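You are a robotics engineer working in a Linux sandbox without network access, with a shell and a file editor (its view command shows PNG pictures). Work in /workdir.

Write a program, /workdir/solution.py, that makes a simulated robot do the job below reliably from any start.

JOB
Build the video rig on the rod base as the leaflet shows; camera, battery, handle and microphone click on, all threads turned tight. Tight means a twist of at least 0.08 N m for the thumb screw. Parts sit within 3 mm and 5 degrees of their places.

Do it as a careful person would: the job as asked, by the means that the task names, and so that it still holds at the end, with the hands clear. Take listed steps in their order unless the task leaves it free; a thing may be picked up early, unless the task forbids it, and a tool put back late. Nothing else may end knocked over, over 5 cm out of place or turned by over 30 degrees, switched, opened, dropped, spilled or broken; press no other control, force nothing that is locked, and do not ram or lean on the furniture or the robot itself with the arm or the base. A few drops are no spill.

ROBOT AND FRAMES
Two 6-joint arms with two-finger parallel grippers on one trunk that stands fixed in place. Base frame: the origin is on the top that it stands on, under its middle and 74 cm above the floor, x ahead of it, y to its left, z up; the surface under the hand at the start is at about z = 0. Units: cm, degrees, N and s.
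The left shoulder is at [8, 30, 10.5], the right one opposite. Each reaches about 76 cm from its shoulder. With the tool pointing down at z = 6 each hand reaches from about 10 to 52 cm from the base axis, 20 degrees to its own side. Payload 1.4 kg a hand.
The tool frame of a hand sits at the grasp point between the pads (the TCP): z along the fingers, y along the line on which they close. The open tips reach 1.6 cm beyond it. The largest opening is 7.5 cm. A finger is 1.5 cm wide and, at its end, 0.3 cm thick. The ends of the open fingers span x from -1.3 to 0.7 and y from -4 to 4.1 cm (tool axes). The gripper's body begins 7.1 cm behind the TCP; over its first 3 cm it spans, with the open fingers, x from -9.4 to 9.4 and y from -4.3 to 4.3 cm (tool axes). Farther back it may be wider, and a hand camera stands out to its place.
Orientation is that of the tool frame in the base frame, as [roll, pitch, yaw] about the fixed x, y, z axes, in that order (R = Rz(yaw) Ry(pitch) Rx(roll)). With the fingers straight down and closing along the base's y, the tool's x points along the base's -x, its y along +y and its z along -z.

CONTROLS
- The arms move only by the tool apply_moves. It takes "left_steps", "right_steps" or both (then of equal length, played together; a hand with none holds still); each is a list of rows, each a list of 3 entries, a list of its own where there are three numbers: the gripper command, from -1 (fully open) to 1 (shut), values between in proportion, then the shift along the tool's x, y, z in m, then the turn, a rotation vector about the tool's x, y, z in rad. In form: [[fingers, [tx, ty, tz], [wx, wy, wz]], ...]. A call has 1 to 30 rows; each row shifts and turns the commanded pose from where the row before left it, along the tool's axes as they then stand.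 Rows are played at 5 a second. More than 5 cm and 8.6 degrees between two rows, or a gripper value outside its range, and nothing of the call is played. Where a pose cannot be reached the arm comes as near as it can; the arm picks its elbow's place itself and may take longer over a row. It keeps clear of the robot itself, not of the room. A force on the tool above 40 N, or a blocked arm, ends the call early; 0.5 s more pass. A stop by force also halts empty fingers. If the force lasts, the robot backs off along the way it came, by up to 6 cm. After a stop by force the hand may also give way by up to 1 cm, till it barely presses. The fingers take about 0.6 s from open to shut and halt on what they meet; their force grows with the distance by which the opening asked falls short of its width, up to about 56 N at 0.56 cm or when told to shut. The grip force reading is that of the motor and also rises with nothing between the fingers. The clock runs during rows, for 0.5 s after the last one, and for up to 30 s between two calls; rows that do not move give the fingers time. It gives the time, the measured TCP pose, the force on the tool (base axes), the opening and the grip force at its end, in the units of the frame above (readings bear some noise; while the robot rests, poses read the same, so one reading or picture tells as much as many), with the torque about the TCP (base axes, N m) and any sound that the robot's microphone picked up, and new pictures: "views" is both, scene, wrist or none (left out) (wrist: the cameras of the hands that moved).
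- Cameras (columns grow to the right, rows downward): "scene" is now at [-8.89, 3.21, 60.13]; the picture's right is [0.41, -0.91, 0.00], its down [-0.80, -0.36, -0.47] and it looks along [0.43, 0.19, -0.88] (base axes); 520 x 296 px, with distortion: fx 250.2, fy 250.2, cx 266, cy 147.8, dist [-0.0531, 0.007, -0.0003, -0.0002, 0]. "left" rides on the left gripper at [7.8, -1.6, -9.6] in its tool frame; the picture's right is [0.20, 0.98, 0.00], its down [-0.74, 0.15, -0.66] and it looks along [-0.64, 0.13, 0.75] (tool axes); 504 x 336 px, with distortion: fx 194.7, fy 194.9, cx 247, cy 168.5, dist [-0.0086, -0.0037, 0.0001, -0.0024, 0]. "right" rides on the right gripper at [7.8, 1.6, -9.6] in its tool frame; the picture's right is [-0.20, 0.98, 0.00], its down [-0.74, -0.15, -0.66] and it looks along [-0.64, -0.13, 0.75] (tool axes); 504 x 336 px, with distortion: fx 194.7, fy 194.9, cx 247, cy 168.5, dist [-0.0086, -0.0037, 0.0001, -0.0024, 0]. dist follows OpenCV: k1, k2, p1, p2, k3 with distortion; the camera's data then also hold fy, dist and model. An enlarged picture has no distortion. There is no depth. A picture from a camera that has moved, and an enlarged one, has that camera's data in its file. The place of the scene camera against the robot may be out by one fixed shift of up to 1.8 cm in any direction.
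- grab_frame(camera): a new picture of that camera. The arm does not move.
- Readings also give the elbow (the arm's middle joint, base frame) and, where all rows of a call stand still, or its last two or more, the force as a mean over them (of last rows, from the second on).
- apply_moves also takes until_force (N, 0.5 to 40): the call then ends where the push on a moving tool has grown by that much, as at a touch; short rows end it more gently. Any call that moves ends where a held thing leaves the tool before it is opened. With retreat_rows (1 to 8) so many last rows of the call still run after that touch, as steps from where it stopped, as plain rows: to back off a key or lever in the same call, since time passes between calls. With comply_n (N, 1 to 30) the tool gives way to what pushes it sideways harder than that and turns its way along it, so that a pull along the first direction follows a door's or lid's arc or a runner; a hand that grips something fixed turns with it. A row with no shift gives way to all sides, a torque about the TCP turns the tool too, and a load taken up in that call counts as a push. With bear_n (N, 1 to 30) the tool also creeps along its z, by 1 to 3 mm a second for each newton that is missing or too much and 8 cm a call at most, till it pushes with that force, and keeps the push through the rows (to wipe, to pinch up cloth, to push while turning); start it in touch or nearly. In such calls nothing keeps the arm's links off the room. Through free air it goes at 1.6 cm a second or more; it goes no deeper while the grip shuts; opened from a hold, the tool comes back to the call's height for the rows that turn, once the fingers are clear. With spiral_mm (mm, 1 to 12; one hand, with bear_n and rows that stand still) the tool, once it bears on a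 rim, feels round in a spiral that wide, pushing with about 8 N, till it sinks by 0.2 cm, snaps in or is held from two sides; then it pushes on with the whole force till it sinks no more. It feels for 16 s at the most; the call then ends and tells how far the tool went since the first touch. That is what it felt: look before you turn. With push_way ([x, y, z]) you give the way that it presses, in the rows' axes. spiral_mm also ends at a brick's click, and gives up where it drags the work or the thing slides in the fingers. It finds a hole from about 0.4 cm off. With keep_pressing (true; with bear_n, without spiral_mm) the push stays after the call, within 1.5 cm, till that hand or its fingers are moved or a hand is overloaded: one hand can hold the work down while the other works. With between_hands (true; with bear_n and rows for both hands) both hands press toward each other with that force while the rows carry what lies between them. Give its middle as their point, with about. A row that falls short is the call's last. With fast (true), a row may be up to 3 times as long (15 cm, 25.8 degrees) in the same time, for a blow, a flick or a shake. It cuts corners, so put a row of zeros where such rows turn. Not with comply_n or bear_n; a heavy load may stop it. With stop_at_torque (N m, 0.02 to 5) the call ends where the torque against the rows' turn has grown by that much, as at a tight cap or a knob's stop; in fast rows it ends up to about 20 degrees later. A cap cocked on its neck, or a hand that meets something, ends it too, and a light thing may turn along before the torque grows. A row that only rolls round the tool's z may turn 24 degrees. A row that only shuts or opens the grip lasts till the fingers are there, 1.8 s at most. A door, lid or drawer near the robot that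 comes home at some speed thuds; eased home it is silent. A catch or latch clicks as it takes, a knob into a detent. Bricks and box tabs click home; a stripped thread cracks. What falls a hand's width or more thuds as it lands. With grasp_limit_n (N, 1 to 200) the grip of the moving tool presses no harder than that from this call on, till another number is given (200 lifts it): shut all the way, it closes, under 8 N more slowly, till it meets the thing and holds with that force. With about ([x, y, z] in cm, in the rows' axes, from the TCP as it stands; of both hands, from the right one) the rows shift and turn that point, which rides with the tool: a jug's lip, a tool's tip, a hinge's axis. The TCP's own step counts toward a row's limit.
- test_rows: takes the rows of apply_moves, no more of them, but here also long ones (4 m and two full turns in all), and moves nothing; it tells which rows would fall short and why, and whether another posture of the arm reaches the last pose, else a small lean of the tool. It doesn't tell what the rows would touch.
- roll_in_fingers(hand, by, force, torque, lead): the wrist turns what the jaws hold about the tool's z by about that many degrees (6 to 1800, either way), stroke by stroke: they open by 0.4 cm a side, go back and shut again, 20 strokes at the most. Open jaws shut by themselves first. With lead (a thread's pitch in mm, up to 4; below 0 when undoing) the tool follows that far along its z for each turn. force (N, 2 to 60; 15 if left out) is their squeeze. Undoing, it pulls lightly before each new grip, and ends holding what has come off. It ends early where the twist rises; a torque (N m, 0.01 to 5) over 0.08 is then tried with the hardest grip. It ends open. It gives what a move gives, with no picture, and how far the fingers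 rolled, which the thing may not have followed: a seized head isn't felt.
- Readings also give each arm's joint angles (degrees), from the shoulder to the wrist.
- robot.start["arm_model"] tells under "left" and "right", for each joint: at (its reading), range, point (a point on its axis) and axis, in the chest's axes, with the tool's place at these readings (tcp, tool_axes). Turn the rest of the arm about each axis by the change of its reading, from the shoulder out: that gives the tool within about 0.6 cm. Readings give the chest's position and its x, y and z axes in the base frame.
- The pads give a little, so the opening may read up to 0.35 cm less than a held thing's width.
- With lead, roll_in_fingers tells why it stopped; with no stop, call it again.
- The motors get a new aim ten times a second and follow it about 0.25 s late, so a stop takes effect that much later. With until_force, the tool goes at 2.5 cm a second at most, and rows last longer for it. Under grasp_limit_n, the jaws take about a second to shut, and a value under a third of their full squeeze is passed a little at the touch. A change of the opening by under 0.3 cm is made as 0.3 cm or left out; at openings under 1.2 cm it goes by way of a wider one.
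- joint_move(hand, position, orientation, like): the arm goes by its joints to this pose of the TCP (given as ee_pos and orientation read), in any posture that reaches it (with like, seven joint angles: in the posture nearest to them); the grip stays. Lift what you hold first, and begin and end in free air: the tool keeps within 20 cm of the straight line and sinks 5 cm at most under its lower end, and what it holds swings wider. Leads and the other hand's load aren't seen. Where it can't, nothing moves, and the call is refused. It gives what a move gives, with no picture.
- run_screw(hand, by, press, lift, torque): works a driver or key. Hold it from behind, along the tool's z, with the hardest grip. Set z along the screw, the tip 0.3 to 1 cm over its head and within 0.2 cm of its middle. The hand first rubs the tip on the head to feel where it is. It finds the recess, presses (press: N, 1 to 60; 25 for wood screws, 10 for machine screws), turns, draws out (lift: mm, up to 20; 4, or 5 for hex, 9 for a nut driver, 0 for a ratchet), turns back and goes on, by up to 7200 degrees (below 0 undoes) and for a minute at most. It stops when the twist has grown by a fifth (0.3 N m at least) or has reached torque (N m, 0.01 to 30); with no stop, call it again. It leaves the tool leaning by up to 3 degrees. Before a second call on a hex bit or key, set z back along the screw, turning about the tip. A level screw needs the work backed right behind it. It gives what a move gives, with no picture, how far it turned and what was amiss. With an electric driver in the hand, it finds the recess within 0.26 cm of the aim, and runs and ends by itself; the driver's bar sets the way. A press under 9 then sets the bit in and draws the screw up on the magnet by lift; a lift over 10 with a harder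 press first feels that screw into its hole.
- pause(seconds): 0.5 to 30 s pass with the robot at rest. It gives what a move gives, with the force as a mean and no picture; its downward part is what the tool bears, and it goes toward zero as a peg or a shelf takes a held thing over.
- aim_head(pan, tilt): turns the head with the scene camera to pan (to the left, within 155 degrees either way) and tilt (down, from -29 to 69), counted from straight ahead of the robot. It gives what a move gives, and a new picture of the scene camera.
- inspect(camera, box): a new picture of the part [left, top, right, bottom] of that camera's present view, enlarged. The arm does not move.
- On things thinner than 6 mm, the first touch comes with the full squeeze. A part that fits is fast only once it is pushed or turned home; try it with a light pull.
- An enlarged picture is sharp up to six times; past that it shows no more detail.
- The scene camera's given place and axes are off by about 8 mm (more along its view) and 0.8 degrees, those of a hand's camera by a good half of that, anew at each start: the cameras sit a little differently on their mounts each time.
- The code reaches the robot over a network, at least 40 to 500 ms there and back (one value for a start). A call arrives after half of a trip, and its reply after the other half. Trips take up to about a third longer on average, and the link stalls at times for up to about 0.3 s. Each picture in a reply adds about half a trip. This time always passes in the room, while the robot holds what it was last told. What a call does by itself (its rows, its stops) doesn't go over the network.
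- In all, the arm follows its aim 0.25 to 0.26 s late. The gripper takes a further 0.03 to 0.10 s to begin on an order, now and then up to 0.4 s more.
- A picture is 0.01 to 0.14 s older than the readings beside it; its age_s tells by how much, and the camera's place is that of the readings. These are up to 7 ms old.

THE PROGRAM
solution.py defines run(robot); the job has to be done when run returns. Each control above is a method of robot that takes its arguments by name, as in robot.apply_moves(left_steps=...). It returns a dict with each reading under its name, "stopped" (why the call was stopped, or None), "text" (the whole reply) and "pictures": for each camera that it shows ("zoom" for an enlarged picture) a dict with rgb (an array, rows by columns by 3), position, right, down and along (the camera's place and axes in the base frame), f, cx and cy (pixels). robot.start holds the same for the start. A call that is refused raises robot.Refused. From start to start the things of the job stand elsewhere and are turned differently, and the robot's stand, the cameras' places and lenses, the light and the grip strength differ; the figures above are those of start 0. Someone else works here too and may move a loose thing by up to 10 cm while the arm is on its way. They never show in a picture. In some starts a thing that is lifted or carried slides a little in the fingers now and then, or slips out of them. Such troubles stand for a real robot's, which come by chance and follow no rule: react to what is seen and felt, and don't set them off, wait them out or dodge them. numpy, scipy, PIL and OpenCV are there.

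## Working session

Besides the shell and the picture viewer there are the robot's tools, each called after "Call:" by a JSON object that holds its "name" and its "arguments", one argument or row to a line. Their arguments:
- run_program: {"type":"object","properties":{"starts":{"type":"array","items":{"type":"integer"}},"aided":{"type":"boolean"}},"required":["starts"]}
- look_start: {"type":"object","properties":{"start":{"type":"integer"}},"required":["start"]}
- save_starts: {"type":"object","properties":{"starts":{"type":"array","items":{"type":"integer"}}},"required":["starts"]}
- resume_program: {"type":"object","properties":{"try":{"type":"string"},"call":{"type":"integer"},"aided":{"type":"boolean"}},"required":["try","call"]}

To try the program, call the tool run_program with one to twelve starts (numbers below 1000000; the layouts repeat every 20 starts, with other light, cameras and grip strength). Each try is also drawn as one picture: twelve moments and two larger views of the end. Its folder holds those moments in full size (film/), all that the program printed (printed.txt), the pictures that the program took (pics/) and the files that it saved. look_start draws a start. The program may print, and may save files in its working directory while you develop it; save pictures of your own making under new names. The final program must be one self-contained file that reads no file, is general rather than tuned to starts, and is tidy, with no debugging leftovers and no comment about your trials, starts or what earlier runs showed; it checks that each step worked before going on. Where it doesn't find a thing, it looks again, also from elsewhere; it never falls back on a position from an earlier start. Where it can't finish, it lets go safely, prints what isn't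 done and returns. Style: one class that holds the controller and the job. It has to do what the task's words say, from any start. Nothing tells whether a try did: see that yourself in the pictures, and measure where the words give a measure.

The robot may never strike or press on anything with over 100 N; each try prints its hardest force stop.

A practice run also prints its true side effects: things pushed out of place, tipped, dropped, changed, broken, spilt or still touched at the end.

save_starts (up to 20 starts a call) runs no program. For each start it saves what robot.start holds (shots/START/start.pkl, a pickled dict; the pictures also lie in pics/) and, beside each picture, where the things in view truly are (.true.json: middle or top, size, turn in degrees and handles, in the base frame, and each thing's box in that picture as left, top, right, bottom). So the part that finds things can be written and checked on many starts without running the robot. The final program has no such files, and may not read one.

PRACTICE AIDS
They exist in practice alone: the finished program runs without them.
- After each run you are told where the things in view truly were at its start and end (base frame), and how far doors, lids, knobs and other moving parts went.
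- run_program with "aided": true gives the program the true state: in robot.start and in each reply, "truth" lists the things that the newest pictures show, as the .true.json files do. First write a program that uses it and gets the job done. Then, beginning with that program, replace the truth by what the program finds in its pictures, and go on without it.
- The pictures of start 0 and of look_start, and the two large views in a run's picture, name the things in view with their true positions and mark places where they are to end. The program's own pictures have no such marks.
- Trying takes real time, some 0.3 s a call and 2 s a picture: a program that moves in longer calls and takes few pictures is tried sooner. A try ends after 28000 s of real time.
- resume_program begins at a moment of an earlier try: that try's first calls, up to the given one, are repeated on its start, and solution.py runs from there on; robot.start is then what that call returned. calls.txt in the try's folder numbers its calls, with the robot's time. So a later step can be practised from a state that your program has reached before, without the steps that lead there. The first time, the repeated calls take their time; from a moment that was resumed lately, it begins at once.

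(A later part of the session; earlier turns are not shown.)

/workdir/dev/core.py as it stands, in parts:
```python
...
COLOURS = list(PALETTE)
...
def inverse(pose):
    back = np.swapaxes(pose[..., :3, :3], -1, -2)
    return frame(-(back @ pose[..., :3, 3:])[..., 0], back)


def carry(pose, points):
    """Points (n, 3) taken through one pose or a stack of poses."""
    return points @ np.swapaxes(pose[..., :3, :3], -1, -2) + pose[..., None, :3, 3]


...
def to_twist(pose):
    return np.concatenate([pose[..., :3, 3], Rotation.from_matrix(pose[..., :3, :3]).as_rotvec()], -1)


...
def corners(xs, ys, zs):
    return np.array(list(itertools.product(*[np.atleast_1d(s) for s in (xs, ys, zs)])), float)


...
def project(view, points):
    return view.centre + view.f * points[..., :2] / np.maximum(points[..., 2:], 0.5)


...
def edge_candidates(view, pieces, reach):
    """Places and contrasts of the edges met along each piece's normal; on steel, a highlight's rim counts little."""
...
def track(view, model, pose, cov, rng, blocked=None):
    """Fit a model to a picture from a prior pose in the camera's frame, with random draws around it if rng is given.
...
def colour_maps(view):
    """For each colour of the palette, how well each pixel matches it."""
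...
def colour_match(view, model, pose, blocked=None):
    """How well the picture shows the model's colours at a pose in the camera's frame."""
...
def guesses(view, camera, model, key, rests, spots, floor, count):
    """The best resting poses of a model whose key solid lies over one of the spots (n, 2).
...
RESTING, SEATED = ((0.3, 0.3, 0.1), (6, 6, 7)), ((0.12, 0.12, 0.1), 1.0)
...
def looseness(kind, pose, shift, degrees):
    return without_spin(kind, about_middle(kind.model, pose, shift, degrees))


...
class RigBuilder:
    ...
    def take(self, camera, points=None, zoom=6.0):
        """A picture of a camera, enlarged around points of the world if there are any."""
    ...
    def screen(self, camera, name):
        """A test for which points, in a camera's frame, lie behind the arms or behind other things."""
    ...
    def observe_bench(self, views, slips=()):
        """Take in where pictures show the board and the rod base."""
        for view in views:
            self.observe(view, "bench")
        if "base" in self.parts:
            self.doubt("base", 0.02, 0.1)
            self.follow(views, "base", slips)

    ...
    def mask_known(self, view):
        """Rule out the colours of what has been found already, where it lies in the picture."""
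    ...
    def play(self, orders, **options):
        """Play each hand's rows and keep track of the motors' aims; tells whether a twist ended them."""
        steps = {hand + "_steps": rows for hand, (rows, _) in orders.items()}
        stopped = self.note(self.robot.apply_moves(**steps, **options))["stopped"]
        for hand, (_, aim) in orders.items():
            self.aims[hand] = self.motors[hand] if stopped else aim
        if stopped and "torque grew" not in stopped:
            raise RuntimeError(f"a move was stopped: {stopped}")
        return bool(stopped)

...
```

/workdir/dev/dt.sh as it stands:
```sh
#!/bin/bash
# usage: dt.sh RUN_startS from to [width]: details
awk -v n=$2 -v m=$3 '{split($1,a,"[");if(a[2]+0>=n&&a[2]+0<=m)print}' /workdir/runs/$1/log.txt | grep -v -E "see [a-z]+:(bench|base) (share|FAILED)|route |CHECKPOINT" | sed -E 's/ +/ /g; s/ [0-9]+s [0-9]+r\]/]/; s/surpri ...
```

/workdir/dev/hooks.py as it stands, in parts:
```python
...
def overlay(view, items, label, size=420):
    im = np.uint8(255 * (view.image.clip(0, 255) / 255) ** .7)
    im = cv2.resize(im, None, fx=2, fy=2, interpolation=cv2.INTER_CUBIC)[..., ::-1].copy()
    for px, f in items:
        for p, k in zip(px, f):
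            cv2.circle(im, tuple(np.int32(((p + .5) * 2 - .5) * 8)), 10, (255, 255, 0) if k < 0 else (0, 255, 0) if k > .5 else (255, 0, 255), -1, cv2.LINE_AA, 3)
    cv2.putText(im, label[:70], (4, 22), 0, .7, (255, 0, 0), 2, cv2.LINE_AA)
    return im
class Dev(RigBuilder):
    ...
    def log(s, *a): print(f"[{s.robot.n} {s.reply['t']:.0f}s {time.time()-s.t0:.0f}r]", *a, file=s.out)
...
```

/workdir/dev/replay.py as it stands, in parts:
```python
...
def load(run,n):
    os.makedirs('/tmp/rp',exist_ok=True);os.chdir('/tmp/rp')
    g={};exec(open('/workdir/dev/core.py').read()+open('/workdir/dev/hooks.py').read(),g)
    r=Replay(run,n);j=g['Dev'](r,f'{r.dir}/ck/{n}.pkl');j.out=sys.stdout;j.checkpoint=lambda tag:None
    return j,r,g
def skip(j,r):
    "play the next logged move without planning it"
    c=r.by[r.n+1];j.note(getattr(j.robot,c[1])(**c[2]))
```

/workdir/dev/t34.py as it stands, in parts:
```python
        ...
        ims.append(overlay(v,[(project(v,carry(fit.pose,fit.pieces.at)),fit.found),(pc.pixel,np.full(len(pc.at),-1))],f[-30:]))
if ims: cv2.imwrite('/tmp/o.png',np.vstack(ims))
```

View /tmp/ov.png

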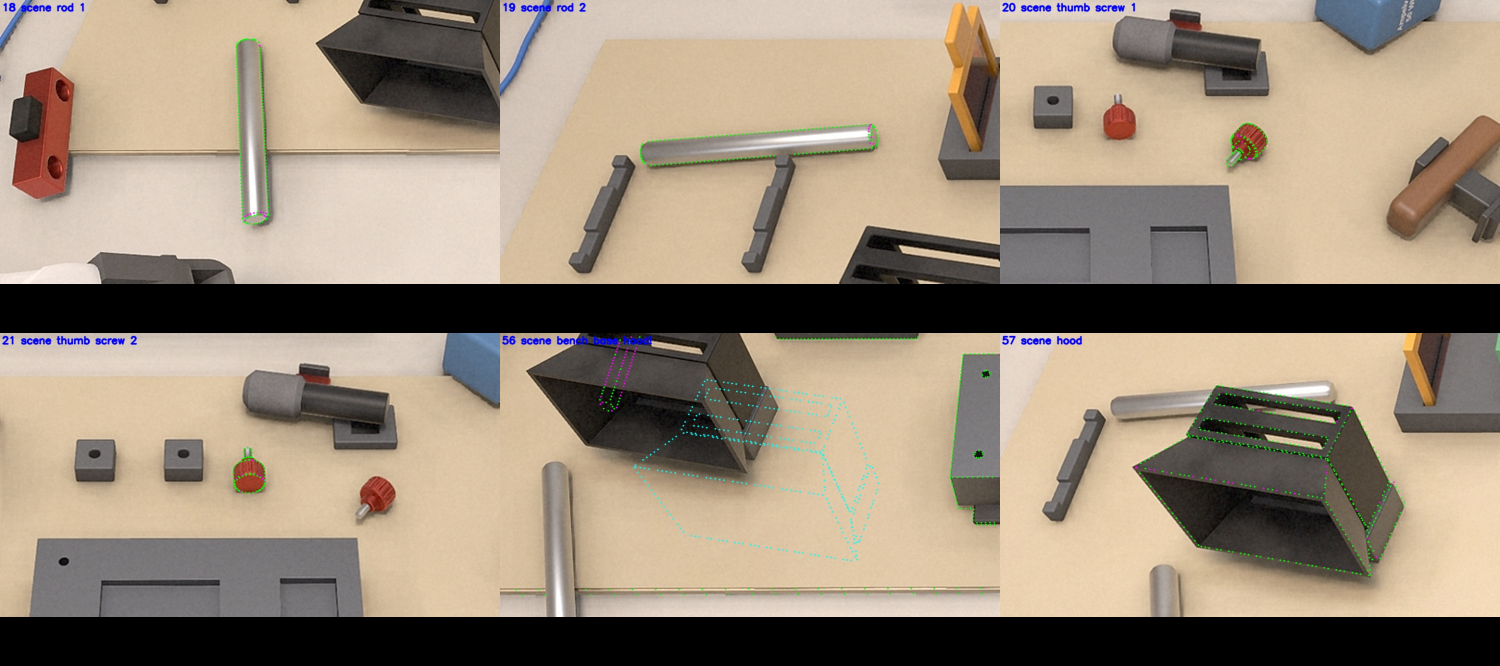

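```bash
cd /workdir/dev; cat ov.py; cat replay.py; ls ../runs/047_start1/pics | head -30 | tr '\n' ' '; ls ../runs/047_start1/ck | sort -n | head -5
```

```text
import sys,glob,cv2,numpy as np
run=glob.glob(f'/workdir/runs/{sys.argv[1]}*')[0];a=sys.argv[2:]
fs=sorted(glob.glob(run+'/ov/*.jpg'));num=lambda f:int(f[-8:-4])
sel=[]
for x in a:
    if '-' in x: lo,hi=map(int,x.split('-'));sel+=[f for f in fs if lo<=num(f)<=hi]
    else: sel+=[f for f in fs if num(f)==int(x)]
n=len(sel);cols=1 if n==1 else 2 if n<=4 else 3 if n<=9 else 4;w=min(1040,1500//cols);h=w*2//3
M=np.zeros((h*((n+cols-1)//cols),w*cols,3),np.uint8)
for k,f in enumerate(sel):
    i=cv2.imread(f);s=min(w/i.shape[1],h/i.shape[0]);i=cv2.resize(i,None,fx=s,fy=s,interpolation=cv2.INTER_AREA)[:h,:w];M[k//cols*h:k//cols*h+i.shape[0],k%cols*w:k%cols*w+i.shape[1]]=i
cv2.imwrite('/tmp/ov.png',M);print(n,'pictures')
import pickle,glob,json,os,sys,numpy as np
from PIL import Image
class Replay:
    class Refused(Exception): pass
    def __init__(s,run,n):
        s.dir=glob.glob(f'/workdir/runs/{run}*')[0];s.log=pickle.load(open(s.dir+'/calls.pkl','rb'));s.start={'truth':[]}
        pics=sorted(glob.glob(s.dir+'/pics/*.png'),key=lambda f:int(os.path.basename(f).split('_')[0]))
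        calls=[c[0] for c in s.log if c[1] in('grab_frame','inspect','aim_head')]
        s.pic=dict(zip(calls,pics[-len(calls):]));s.n=n;s.by={c[0]:c for c in s.log}
    def __getattr__(s,name):
        def call(**k):
            s.n+=1;c=s.by[s.n];assert c[1]==name,(s.n,c[1],name);r=dict(c[3]);r['pictures']={}
            if s.n in s.pic:
                f=s.pic[s.n];d=json.load(open(f[:-4]+'.json'));d['rgb']=np.array(Image.open(f).convert('RGB'));d.setdefault('f',d.get('fx'))
                r['pictures']={os.path.basename(f)[:-4].split('_')[1]:d}
            return r
        return call
def load(run,n):
    os.makedirs('/tmp/rp',exist_ok=True);os.chdir('/tmp/rp')
    g={};exec(open('/workdir/dev/core.py').read()+open('/workdir/dev/hooks.py').read(),g)
    r=Replay(run,n);j=g['Dev'](r,f'{r.dir}/ck/{n}.pkl');j.out=sys.stdout;j.checkpoint=lambda tag:None
    return j,r,g
def skip(j,r):
    "play the next logged move without planning it"
    c=r.by[r.n+1];j.note(getattr(j.robot,c[1])(**c[2]))
000_left.json 000_left.png 000_right.json 000_right.png 000_scene.json 000_scene.png 009_scene.json 009_scene.png 010_zoom.json 010_zoom.png 011_zoom.json 011_zoom.png 012_zoom.json 012_zoom.png 013_zoom.json 013_zoom.png 014_zoom.json 014_zoom.png 015_zoom.json 015_zoom.png 017_zoom.json 017_zoom.png 019_zoom.json 019_zoom.png 021_zoom.json 021_zoom.png 022_zoom.json 022_zoom.png 024_zoom.json 024_zoom.png 51.pkl
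52.pkl
53.pkl
54.pkl
57.pkl
```

```bash
cd /workdir/dev; sed -i "s#^run=glob.glob(f'/workdir/runs/{sys.argv\[1\]}\*')\[0\]#run=sorted(glob.glob(f'/workdir/runs/{sys.argv[1]}*'))[0]#" ov.py; sed -i "s#s.dir=glob.glob(f'/workdir/runs/{run}\*')\[0\]#s.dir=sorted(glob.glob(f'/workdir/runs/{run}*'))[0]#" replay.py; python3 ov.py 047_start1 8-9 18-20 56-61 71 117 196
```

```text
11 pictures
```

View /tmp/ov.png

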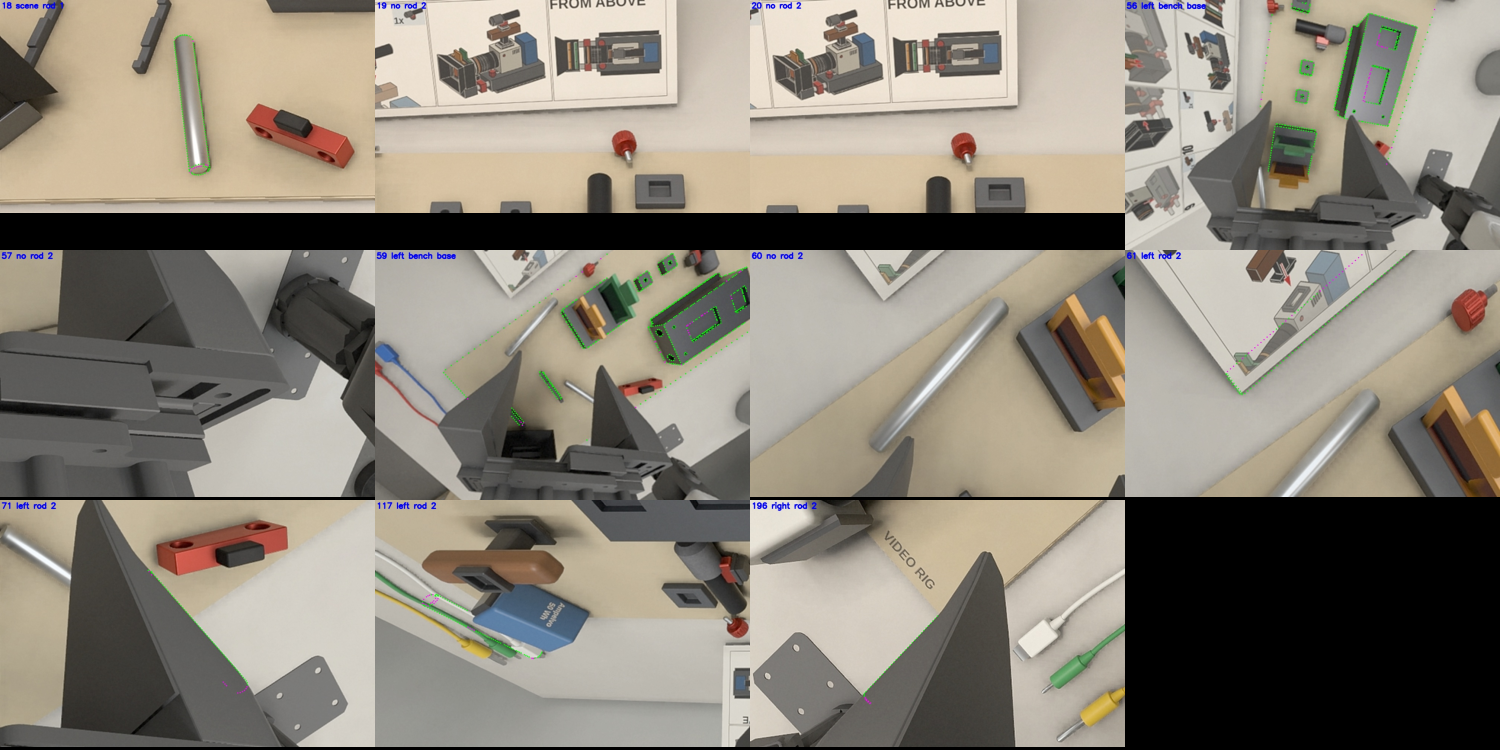

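```bash
cd /workdir/dev; cat > t35.py <<'E'
from replay import *
j,r,g=load('047_start1',57);globals().update({k:v for k,v in g.items() if not k.startswith('__')})
while r.by[r.n+1][1]=='apply_moves': skip(j,r)
j.aims=dict(j.motors)
v=j.take('left');j.observe_bench([v]);z=j.take('left',np.zeros((1,3)))
print(r.n,v.board,j.board)
kind=j.kinds['rod'];eye=j.pose('left camera');j.mask_known(z)
steps=np.arange(-3,3.1,.3);near=np.array([18,29.6])
for sc,pose in guesses(z,eye,kind.model,0,kind.rests,corners(steps,steps,0)[:,:2]+near,j.surface_height,10):
    fit=track(z,kind.model,inverse(eye)@pose,looseness(kind,pose,*RESTING),j.rng,j.screen('left','x'))
    print(round(sc,2),to_twist(pose),fit.count,fit.share,colour_match(z,kind.model,fit.pose,j.screen('left','x')),fit.support)
m=colour_maps(z)[COLOURS.index('steel')]
cv2.imwrite('/tmp/o.png',np.hstack([z.image[...,::-1].clip(0,255),np.repeat(m[...,None]*255,3,2)]).astype(np.uint8))
lv=np.log(z.image/z.board+.06)-np.log(1.06);lv=np.stack([lv.mean(2),lv[...,0]-lv[...,1]+.075,lv[...,2]-lv[...,1]-.19],-1)
for p in ((170,250),(170,258),(170,242),(170,300),(100,100)): print(p,z.image[p],lv[p])
E
python3 t35.py
```

```text
[59 207s 4r]   see left:bench share 0.97 n 287 surprise 1.0 moved 0.11cm 0.1deg
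[59 207s 4r]   see left:base share 0.98 n 386 surprise 0.7 moved 0.04cm 0.1deg colour 0.89
60 [163. 147. 117.] {'scene': array([182., 157., 121.], dtype=float32), 'left': array([163., 147., 117.], dtype=float32), 'right': array([201., 177., 139.], dtype=float32)}
0.44 [18.   29.6   1.55 -0.   -0.   -2.88] 142 0.6114253487629944 0.6328620910644531 66.43245895613762
0.42 [18.   29.6   1.55  0.    0.    0.26] 149 0.6348438312166514 0.626509964466095 82.66372345326039
0.19 [18.   26.6   1.55  0.    0.    3.14] 150 0.39142599296505215 0.4965072572231293 -22.412149070731182
0.16 [17.1  31.7   1.55 -0.   -0.   -2.49] 147 0.43128370278740524 0.46968919038772583 -5.630193666594437
0.14 [17.7  31.1   1.55  0.    0.    0.65] 149 0.4530858005751631 0.5055222511291504 9.32807087785794
0.1 [19.5  26.6   1.55  0.    0.   -0.13] 150 0.4680141368072659 0.1280122995376587 19.339716059570314
0.1 [17.1  30.2   1.55  0.    0.    3.01] 148 0.6384788648002906 0.5870823860168457 86.10376782643584
0.08 [18.9  27.2   1.55  0.    0.    2.75] 148 0.46060592678159806 0.11807238310575485 14.23816142296198
0.07 [18.6  30.2   1.55  0.    0.   -0.26] 149 0.6254504105124477 0.6008567810058594 78.20598297451382
0.05 [19.5  26.6   1.55  0.    0.    1.96] 135 0.16110380423618284 0.3049813210964203 -160.23854670411026
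(170, 250) [231. 237. 241.] [ 0.49 -0.05  0.05]
(170, 258) [201. 203. 202.] [ 0.34 -0.03  0.02]
(170, 242) [120. 118. 114.] [-0.17 -0.01 -0.01]
(170, 300) [147. 132. 105.] [-0.1   0.08 -0.19]
(100, 100) [169. 165. 155.] [ 0.14 -0.   -0.03]
```

View /tmp/o.png

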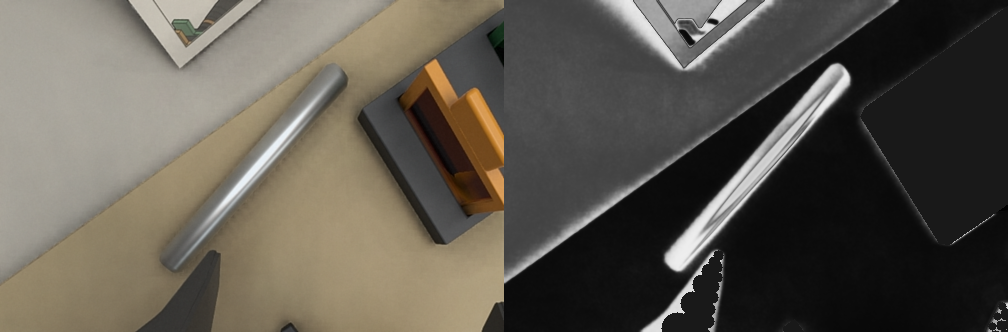

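```bash
cd /workdir/dev; cat >> t35.py <<'E'
ims=[]
for sc,pose in guesses(z,eye,kind.model,0,kind.rests,corners(steps,steps,0)[:,:2]+near,j.surface_height,10)[1:2]:
    fit=track(z,kind.model,inverse(eye)@pose,looseness(kind,pose,*RESTING),j.rng,j.screen('left','x'))
    print(to_twist(eye@fit.pose))
    ims.append(overlay(z,[(project(z,carry(fit.pose,fit.pieces.at)),fit.found)],''))
    pc=fit.pieces;place,con=edge_candidates(z,pc,8)
    for k in range(5,len(pc.at),12): print(pc.pixel[k],pc.shiny[k],con[k].round(1))
cv2.imwrite('/tmp/o.png',np.vstack(ims))
E
python3 t35.py | tail -14
```

```text
(100, 100) [169. 165. 155.] [ 0.14 -0.   -0.03]
[18.14 29.45  1.56  0.06  0.01  0.19]
[178.47 264.27] True [0.  0.  0.  0.  0.  0.  1.  0.  0.  1.  0.  0.  0.  0.  0.  0.4 0. ]
[216.13 224.24] True [0.  0.2 0.  0.  0.8 0.  0.  0.  1.  0.  0.  0.  0.  0.  0.  0.  0.1]
[253.84 184.15] True [0.  0.4 0.  0.  0.  0.  0.8 0.  0.  0.  0.  0.  0.  0.  0.  0.  0.2]
[291.59 144.02] True [0.  0.  0.8 0.  0.  1.  0.  0.  0.  0.  0.  0.  0.  0.1 0.  0.1 0. ]
[329.39 103.85] True [0.  0.  0.  0.  0.  0.8 0.  0.  0.  1.  0.  0.  0.  0.1 0.  0.  0.1]
[162.43 238.02] True [0.5 0.  0.  0.2 0.  0.  0.  0.  0.  0.1 0.  0.  0.  0.  0.  0.  0. ]
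[200.79 197.21] True [0.  0.  0.8 0.  0.  0.4 0.  0.  0.  0.  0.1 0.  0.  0.  0.  0.  0. ]
[239.21 156.35] True [0.  0.  0.  0.7 0.  0.  0.  0.  0.  0.3 0.  0.  0.  0.  0.  0.  0. ]
[277.67 115.44] True [0.  0.  0.  0.  0.  0.7 0.  0.  0.  0.  0.  0.  0.  0.  0.  0.  0. ]
[316.17  74.49] True [0.  0.  0.  0.  0.  0.  0.  0.9 0.  0.  0.4 0.  0.  0.  0.  0.  0. ]
[333.68  64.2 ] False [0.  0.  0.  0.  0.  0.  0.  0.  0.  0.  0.3 0.  0.  0.  0.  0.  0. ]
[154.29 257.2 ] True [0.  0.  0.  0.2 0.  0.  0.  0.  0.  0.  0.  0.  0.  0.  0.  0.  0. ]
```

View /tmp/o.png

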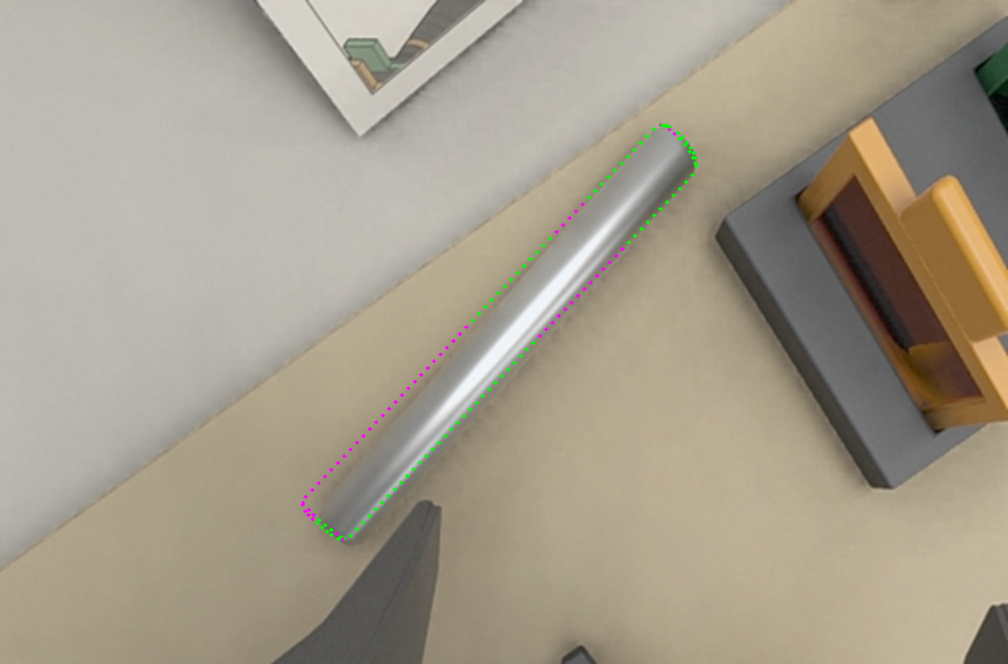

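```bash
cd /workdir/dev; ./dt.sh 047_start12 133 190 160; python3 ov.py 047_start12 143-175
```

```text
[133] PLAN rod 1 9.2s 21>l33:2.0
[133] PICK rod 1 left w 1.5 grasp [0.25 -2.74 0.93] [-0.25 -0.26 -0.93]
[134] play left 1 {} lag [0.1 0.1 0.39 0.09 -0.13 0.17] F [0.8, -0.4, -0.1] w 2.45 []
[137] see left:rod 1 share 0.89 n 137 sur 2.8 moved 0.21cm 0.2deg colour 0.78
[139] see left:rod 1 share 0.94 n 137 sur 0.7 moved 0.07cm 0.2deg colour 0.76
[141] settle in 1 [-0.01 -0.06 -0.] 0.06
[142] play left 1 {'grasp_limit_n': 200} lag [0.11 0.04 -0.04 0.02 0.07 0.01] F [0.6, -0.2, 0.2] w 1.38 []
[146] see left:rod 1 share 0.89 n 76 sur 0.3 moved 0.04cm 1.5deg colour 0.76
[146] see scene:rod 1 FAILED n 9
[146] PLAN rod 1 22.0s 20>l33:0.3
[146] PUT rod 1 left near rod [-3.04 10.5 3.01 -0. 0. 0.]
[151] see left:rod 1 share 0.95 n 67 sur 0.4 moved 0.13cm 0.5deg colour 0.63
[151] see scene:rod 1 FAILED n 0
[152] settle in 1 [0.04 0.08 -0.09] 0.13
[155] see left:rod 1 share 0.94 n 69 sur 0.1 moved 0.06cm 0.5deg colour 0.63
[155] see scene:rod 1 FAILED n 0
[156] settle in 1 [-0.01 0.03 -0.01] 0.04
[157] advance to 4.85 got 5.38 lag [-0.22 -0.02 -0.16 -0.89 0.58 0.02] F [-0.3, 1.8, 0.0] side [-0.07 -0.02 0.11] [1.17 0.14 0.38]
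[161] see left:rod 1 share 0.91 n 68 sur 0.2 moved 0.07cm 0.5deg colour 0.60
[161] see scene:rod 1 FAILED n 0
[163] settle in 1 [-0.02 -0.05 -0.01] 0.06
[164] advance to 4.85 got 5.22 lag [0.04 0.33 -0.39 -0.67 0.39 0.11] F [0.5, 1.0, -0.6] side [-0.19 -0.01 0.09] [0.75 0.07 0.02]
[168] see left:rod 1 share 0.94 n 68 sur 0.1 moved 0.04cm 0.5deg colour 0.62
[168] see scene:rod 1 FAILED n 0
[169] ACROSS rod 1
[175] see right:rod 1 FAILED n 0
[175] see left:rod 1 share 0.93 n 69 sur 0.1 moved 0.04cm 0.2deg colour 0.57
[175] see scene:rod 1 FAILED n 0
[178] settle in 1 [0.02 -0.04 -0.01] 0.04
[179] advance to 4.85 got 5.34 lag [-0.16 0.22 -0.41 -0.53 0.46 0.05] F [0.4, 1.0, -0.7] side [-0.1 -0.01 0.07] [0.82 0.03 0.34]
[183] see left:rod 1 share 0.94 n 66 sur 0.2 moved 0.08cm 0.9deg colour 0.58
[183] see scene:rod 1 FAILED n 0
[186] settle in 2 [0.01 -0.04 -0.01] 0.04
[187] advance to 4.85 got 5.39 lag [-0.26 0.21 -0.22 -0.84 0.65 -0.12] F [0.9, 2.4, -0.4] side [-0.04 -0.02 0.07] [1.11 -0. 0.27]
18 pictures
```

View /tmp/ov.png

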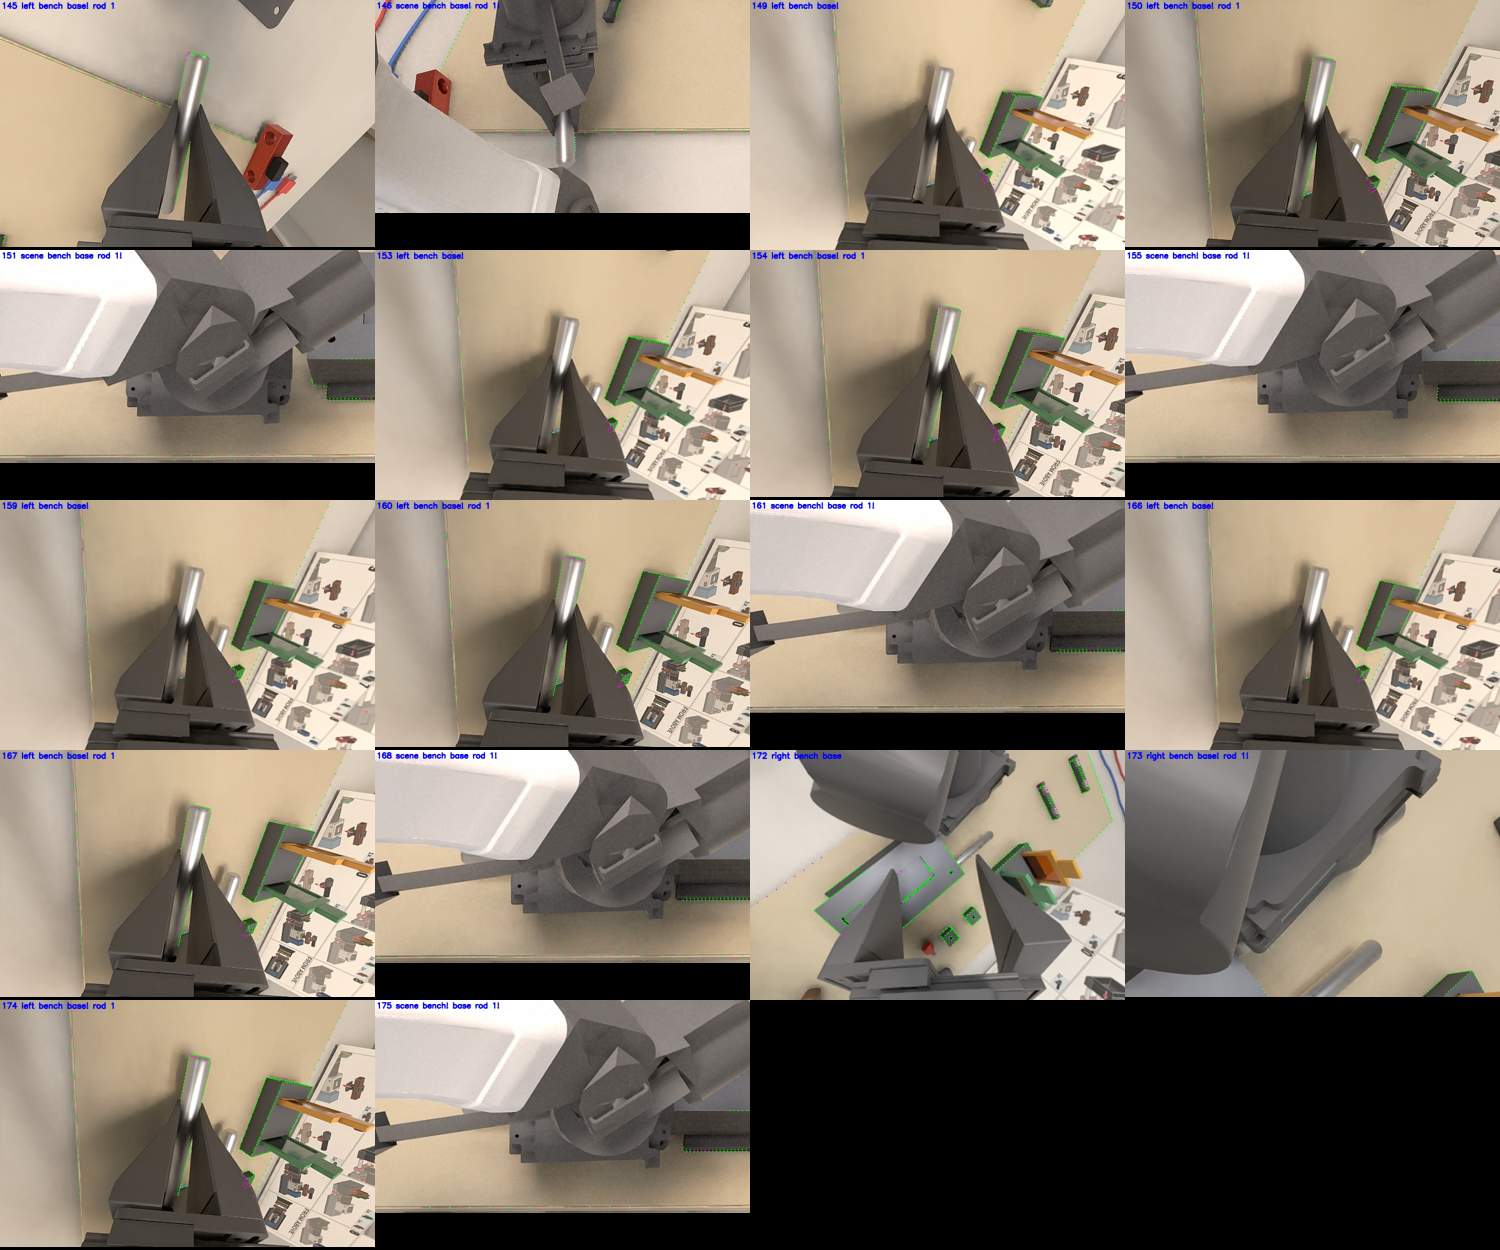

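```bash
cd /workdir/dev; ./dt.sh 047_start7 176 241 170; python3 ov.py 047_start7 187-240
```

```text
[176] see scene:rod 1 FAILED n 157
[176] FORGET rod 1
[177] see scene:rod 1 share 0.81 n 157 sur 0.5 moved 0.06cm 0.7deg colour 0.69
[177] identify rod 1 [-6.8 44. 1.55] True [-6.92 44.01 1.51 -0. -0. 1.98]
[177] PLAN rod 1 6.5s 0>l0:2.8
[177] PICK rod 1 left w 1.5 grasp [0. 1.5 1.2] [0. -0. -1.]
[178] play left 1 {} lag [0.26 0.28 -0.28 -0.17 0.24 -0.16] F [0.5, -1.8, -0.9] w 2.44 []
[181] see left:rod 1 share 0.82 n 146 sur 3.0 moved 0.15cm 0.5deg colour 0.74
[183] see left:rod 1 share 0.84 n 143 sur 5.3 moved 0.19cm 0.3deg colour 0.74
[185] settle in 1 [-0.07 -0. 0.01] 0.08
[186] play left 1 {'grasp_limit_n': 200} lag [-0.06 0.07 -0.04 -0.04 -0.05 -0.01] F [-1.0, 0.3, -0.2] w 1.38 []
[190] see left:rod 1 share 0.82 n 95 sur 0.7 moved 0.11cm 0.7deg colour 0.72
[190] see scene:rod 1 FAILED n 44
[190] PLAN rod 1 5.6s 0>l0:0.8
[190] PUT rod 1 left near rod [-3.02 10.48 3.01 -0. 0. -0.]
[195] see left:rod 1 share 0.84 n 95 sur 1.5 moved 0.27cm 0.6deg colour 0.71
[195] see scene:rod 1 share 0.92 n 86 sur 19.5 moved 0.31cm 0.4deg colour 0.58
[196] settle in 1 [0.17 0.13 -0.32] 0.39
[199] see left:rod 1 share 0.79 n 94 sur 2.0 moved 0.04cm 0.1deg colour 0.69
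[199] see scene:rod 1 share 0.91 n 87 sur 0.8 moved 0.05cm 0.1deg colour 0.57
[202] settle in 3 [0.03 0.1 -0.07] 0.12
[203] advance to 4.85 got 5.08 lag [-0.07 0.05 0.27 -0.76 0.15 0.04] F [-1.7, 3.0, -1.8] side [0.02 -0.01 0.19] [0.46 0.09 0.19]
[204] advance to 3.78 got 3.96 lag [-0.02 0.07 0.22 -0.67 0.14 -0.16] F [0.7, -1.8, -1.5] side [-0.01 -0.01 0.18] [0.39 0.07 -0.11]
[205] advance to 2.66 got 3.00 lag [-0.01 0.13 0.05 -0.84 0.36 -0.04] F [0.6, 0.8, -2.2] side [-0.04 -0.01 0.18] [0.74 -0. -0.01]
[206] advance to 1.70 got 2.91 lag [-0.27 -0.03 -0.06 -2.47 0.67 -0.15] F [-0.2, 3.6, -2.6] side [-0.08 -0.05 0.18] [2.53 0.63 0.27]
[210] see left:rod 1 share 0.82 n 82 sur 5.5 moved 0.09cm 2.4deg colour 0.69
[210] see scene:rod 1 share 0.88 n 71 sur 6.0 moved 0.08cm 2.5deg colour 0.57
[211] advance to 3.52 got 3.33 lag [-0.03 -0.23 0.57 -0.09 -0.22 0.12] F [2.6, -5.7, 0.8] side [0.07 0.01 0.06] [-0.31 0.09 0.19]
[212] advance to 2.03 got 2.89 lag [-0.27 -0.17 0.16 -1.89 0.43 -0.2] F [0.1, 0.8, -1.4] side [0.02 -0.04 0.15] [1.86 0.54 0.21]
[216] see left:rod 1 share 0.81 n 77 sur 5.3 moved 0.02cm 2.1deg colour 0.69
[216] see scene:rod 1 share 0.92 n 70 sur 6.4 moved 0.04cm 2.1deg colour 0.58
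[217] advance to 3.52 got 3.30 lag [0.04 -0.3 0.75 -0.32 -0.28 0.04] F [0.3, -2.6, -0.5] side [-0.03 0. 0.09] [-0.22 0.19 -0.01]
[218] advance to 2.00 got 3.10 lag [-0.23 -0.29 0.12 -2.45 0.49 -0.17] F [-0.2, 2.2, -1.0] side [-0.1 -0.05 0.15] [2.54 0.82 0.2]
[222] see left:rod 1 share 0.82 n 79 sur 4.5 moved 0.03cm 2.1deg colour 0.68
[222] see scene:rod 1 share 0.92 n 70 sur 4.0 moved 0.05cm 2.1deg colour 0.58
[223] advance to 3.69 got 3.43 lag [0.14 -0.43 0.77 -0.35 -0.19 -0.05] F [0.5, -0.1, -1.0] side [-0.12 0. 0.01] [-0.06 0.19 -0.3]
[224] advance to 2.13 got 2.91 lag [-0.21 -0.35 0.29 -1.87 0.23 -0.35] F [-0.5, 4.5, -2.9] side [-0.02 -0.04 0.11] [1.81 0.74 0.]
[228] see left:rod 1 share 0.83 n 78 sur 6.5 moved 0.02cm 2.1deg colour 0.67
[228] see scene:rod 1 share 0.93 n 71 sur 7.3 moved 0.04cm 2.1deg colour 0.60
[229] advance to 3.56 got 3.40 lag [0.06 -0.18 0.47 -0.24 -0.41 -0.04] F [-0.8, 1.4, -0.2] side [-0.11 0. 0.05] [-0.21 0.35 -0.08]
[230] advance to 2.10 got 3.21 lag [-0.23 -0.52 0.25 -2.56 0.35 -0.17] F [-0.9, 2.0, -1.0] side [-0.1 -0.06 0.12] [2.67 1.02 0.21]
[234] see left:rod 1 share 0.76 n 75 sur 6.0 moved 0.06cm 3.1deg colour 0.68
[234] see scene:rod 1 share 0.92 n 70 sur 5.0 moved 0.07cm 3.1deg colour 0.61
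[235] advance to 3.94 got 3.85 lag [-0.1 -0.34 0.83 -0.39 -0.04 0.07] F [1.2, -3.9, -0.8] side [0.15 0. 0.09] [-0.09 -0.02 0.24]
[236] advance to 2.55 got 3.55 lag [-0.45 -0.28 0.02 -2.07 0.19 -0.1] F [-0.3, 0.6, -1.5] side [-0.01 -0.05 0.17] [2.15 0.89 0.43]
[240] see left:rod 1 share 0.74 n 73 sur 5.0 moved 0.01cm 1.7deg colour 0.68
[240] see scene:rod 1 share 0.90 n 70 sur 3.7 moved 0.03cm 1.7deg colour 0.61
[240] TROUBLE out of the left arm's reach ['fit', 'fit', 'fetch', 'bring', 'put', 'put', 'finish', 'deepen', 'advance', 'advance', 'line']
[240] RECOVER False
[241] play left 1 {'grasp_limit_n': 200} lag [0.01 0.01 -0.09 -0.11 0.1 -0.06] F [-0.2, -0.4, -2.1] w 1.38 []
26 pictures
```

View /tmp/ov.png

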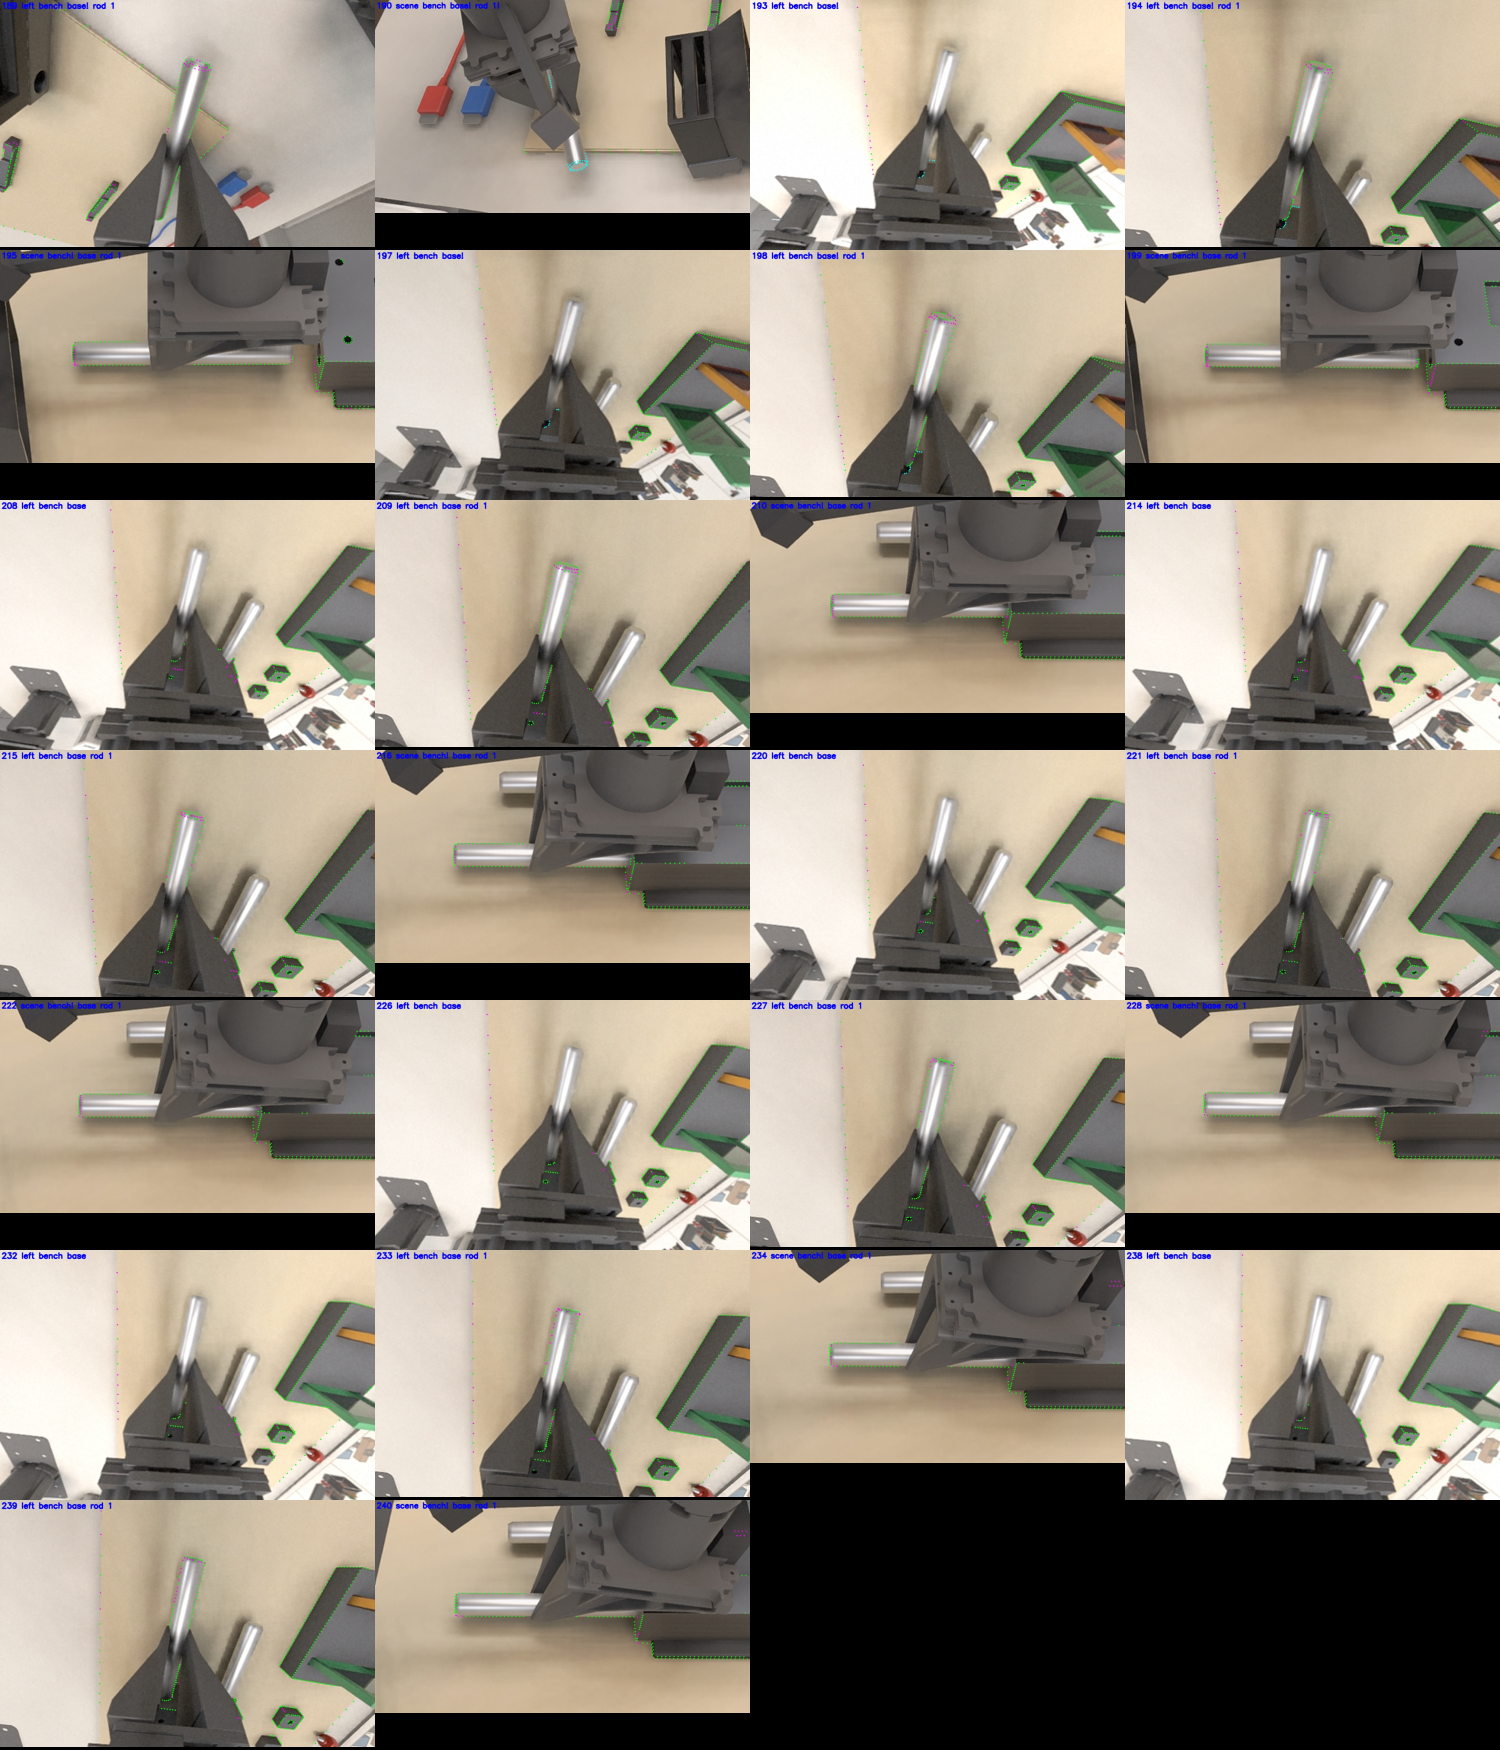

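```bash
cd /workdir/dev; ./dt.sh 047_start12 248 334 150 | grep -v -E "settle|play .* \{\} " | cut -c1-150 | head -70
```

```text
[248] resync left rod 1 [-0.08 -0.3 -0.62 1.43 -0.7 -0.04]
[248] TROUBLE the rod 1 did not go in ['fit', 'fit', 'fetch', 'bring', 'put', 'put', 'enter']
[248] RECOVER False
[249] play left 1 {'grasp_limit_n': 200} lag [0.26 -0.2 0.22 -0.17 0.19 0.12] F [-15.2, -2.2, 19.2] w 1.38 []
[252] see left:rod 1 share 0.97 n 69 sur 0.3 moved 0.15cm 1.5deg colour 0.61
[252] see scene:rod 1 FAILED n 0
[255] PLAN rod 1 14.2s 40>lT12 l15:24.9
[255] PUT rod 1 left None [16. 37.5 4.94 -0.7 -0.85 2.94]
[256] resync left rod 1 [1.73 -0.48 4.44 -6.35 -2.04 -1.81]
[261] see left:rod 1 share 0.86 n 75 sur 9.8 moved 0.97cm 14.6deg colour 0.71 SLIP
[261] see scene:rod 1 share 0.82 n 39 sur 12.2 moved 0.97cm 14.7deg colour 0.55 SLIP
[261] PLAN rod 1 4.5s 12>l47:0.6
[261] PUT rod 1 left near rod [-1.92 10.86 2.99 -0. -0. -0.05]
[267] see left:rod 1 share 0.96 n 66 sur 2.5 moved 0.15cm 3.3deg colour 0.56
[267] see scene:rod 1 FAILED n 0
[272] see left:rod 1 share 0.95 n 68 sur 0.6 moved 0.08cm 1.1deg colour 0.56
[272] see scene:rod 1 FAILED n 0
[275] advance to 4.85 got 5.31 lag [-0.17 0.17 -0.2 -0.83 0.38 0.13] F [-0.2, 1.3, -0.6] side [-0.11 -0. 0.09] [0.82 0.1 0.44]
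[279] see left:rod 1 share 0.98 n 64 sur 0.8 moved 0.10cm 1.5deg colour 0.55
[279] see scene:rod 1 FAILED n 0
[282] advance to 4.85 got 5.34 lag [-0.33 -0.24 0.1 -1.02 0.67 0.15] F [1.0, 0.7, -0.7] side [-0.01 -0.01 0.15] [1.21 -0. 0.63]
[286] see left:rod 1 share 1.00 n 66 sur 1.3 moved 0.13cm 2.0deg colour 0.52
[286] see scene:rod 1 FAILED n 0
[287] ACROSS rod 1
[291] STILL MOVING 0.21
[294] see right:rod 1 FAILED n 0
[294] see left:rod 1 share 1.00 n 67 sur 0.8 moved 0.11cm 1.5deg colour 0.51
[294] see scene:rod 1 FAILED n 0
[302] advance to 4.85 got 5.49 lag [-0.35 0.28 -0.19 -1.44 0.44 0.25] F [-2.2, 2.4, 1.7] side [-0.17 -0. 0.22] [1.19 0.25 0.66]
[306] see left:rod 1 share 1.01 n 66 sur 0.6 moved 0.11cm 1.4deg colour 0.54
[306] see scene:rod 1 FAILED n 0
[307] resync left rod 1 [-1.11 -0.16 -0.52 0.95 0.74 -0.05]
[313] advance to 4.85 got 5.77 lag [-0.4 0.51 -0.01 -2.65 1.21 0.78] F [-19.8, 2.2, 18.0] side [-0.22 -0.01 0.47] [1.92 -0.2 1.04]
[317] see left:rod 1 share 1.02 n 68 sur 0.5 moved 0.09cm 1.2deg colour 0.53
[317] see scene:rod 1 FAILED n 0
[318] resync left rod 1 [-1.19 -0.59 -0.39 1.49 0.74 0.1]
[320] TROUBLE a move was stopped: stopped in row 10 (left hand): the force on the tool passed its limit at 41 N (the readings are from after the stop)
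[320] RECOVER True
[321] play left 1 {'grasp_limit_n': 200} lag [-0.01 0.06 0.01 0.3 -0.02 0.04] F [-0.9, 0.0, 0.3] w 1.38 []
[324] see left:rod 1 share 1.00 n 71 sur 0.4 moved 0.19cm 2.0deg colour 0.54
[324] see scene:rod 1 FAILED n 0
[325] PLAN rod 1 11.1s 48>l12:12.1
[325] PUT rod 1 left None [16. 37.5 4.89 -1.04 -0.87 2.83]
[326] resync left rod 1 [0.11 -1.08 0.97 -0.93 -0.62 -0.45]
[330] see left:rod 1 share 0.97 n 67 sur 14.5 moved 0.95cm 11.4deg colour 0.72 SLIP
[330] see scene:rod 1 FAILED n 35 SLIP
[330] PLAN rod 1 18.6s 12>l27:12.1
[330] PUT rod 1 left None [16. 37.5 4.89 -1.04 -0.87 2.83]
[334] see left:rod 1 share 0.96 n 77 sur 11.6 moved 0.65cm 2.3deg colour 0.69
[334] see scene:rod 1 FAILED n 46
[334] PLAN rod 1 7.5s 26>l28:12.1
[334] PUT rod 1 left None [16. 37.5 4.89 -1.04 -0.87 2.83]
```

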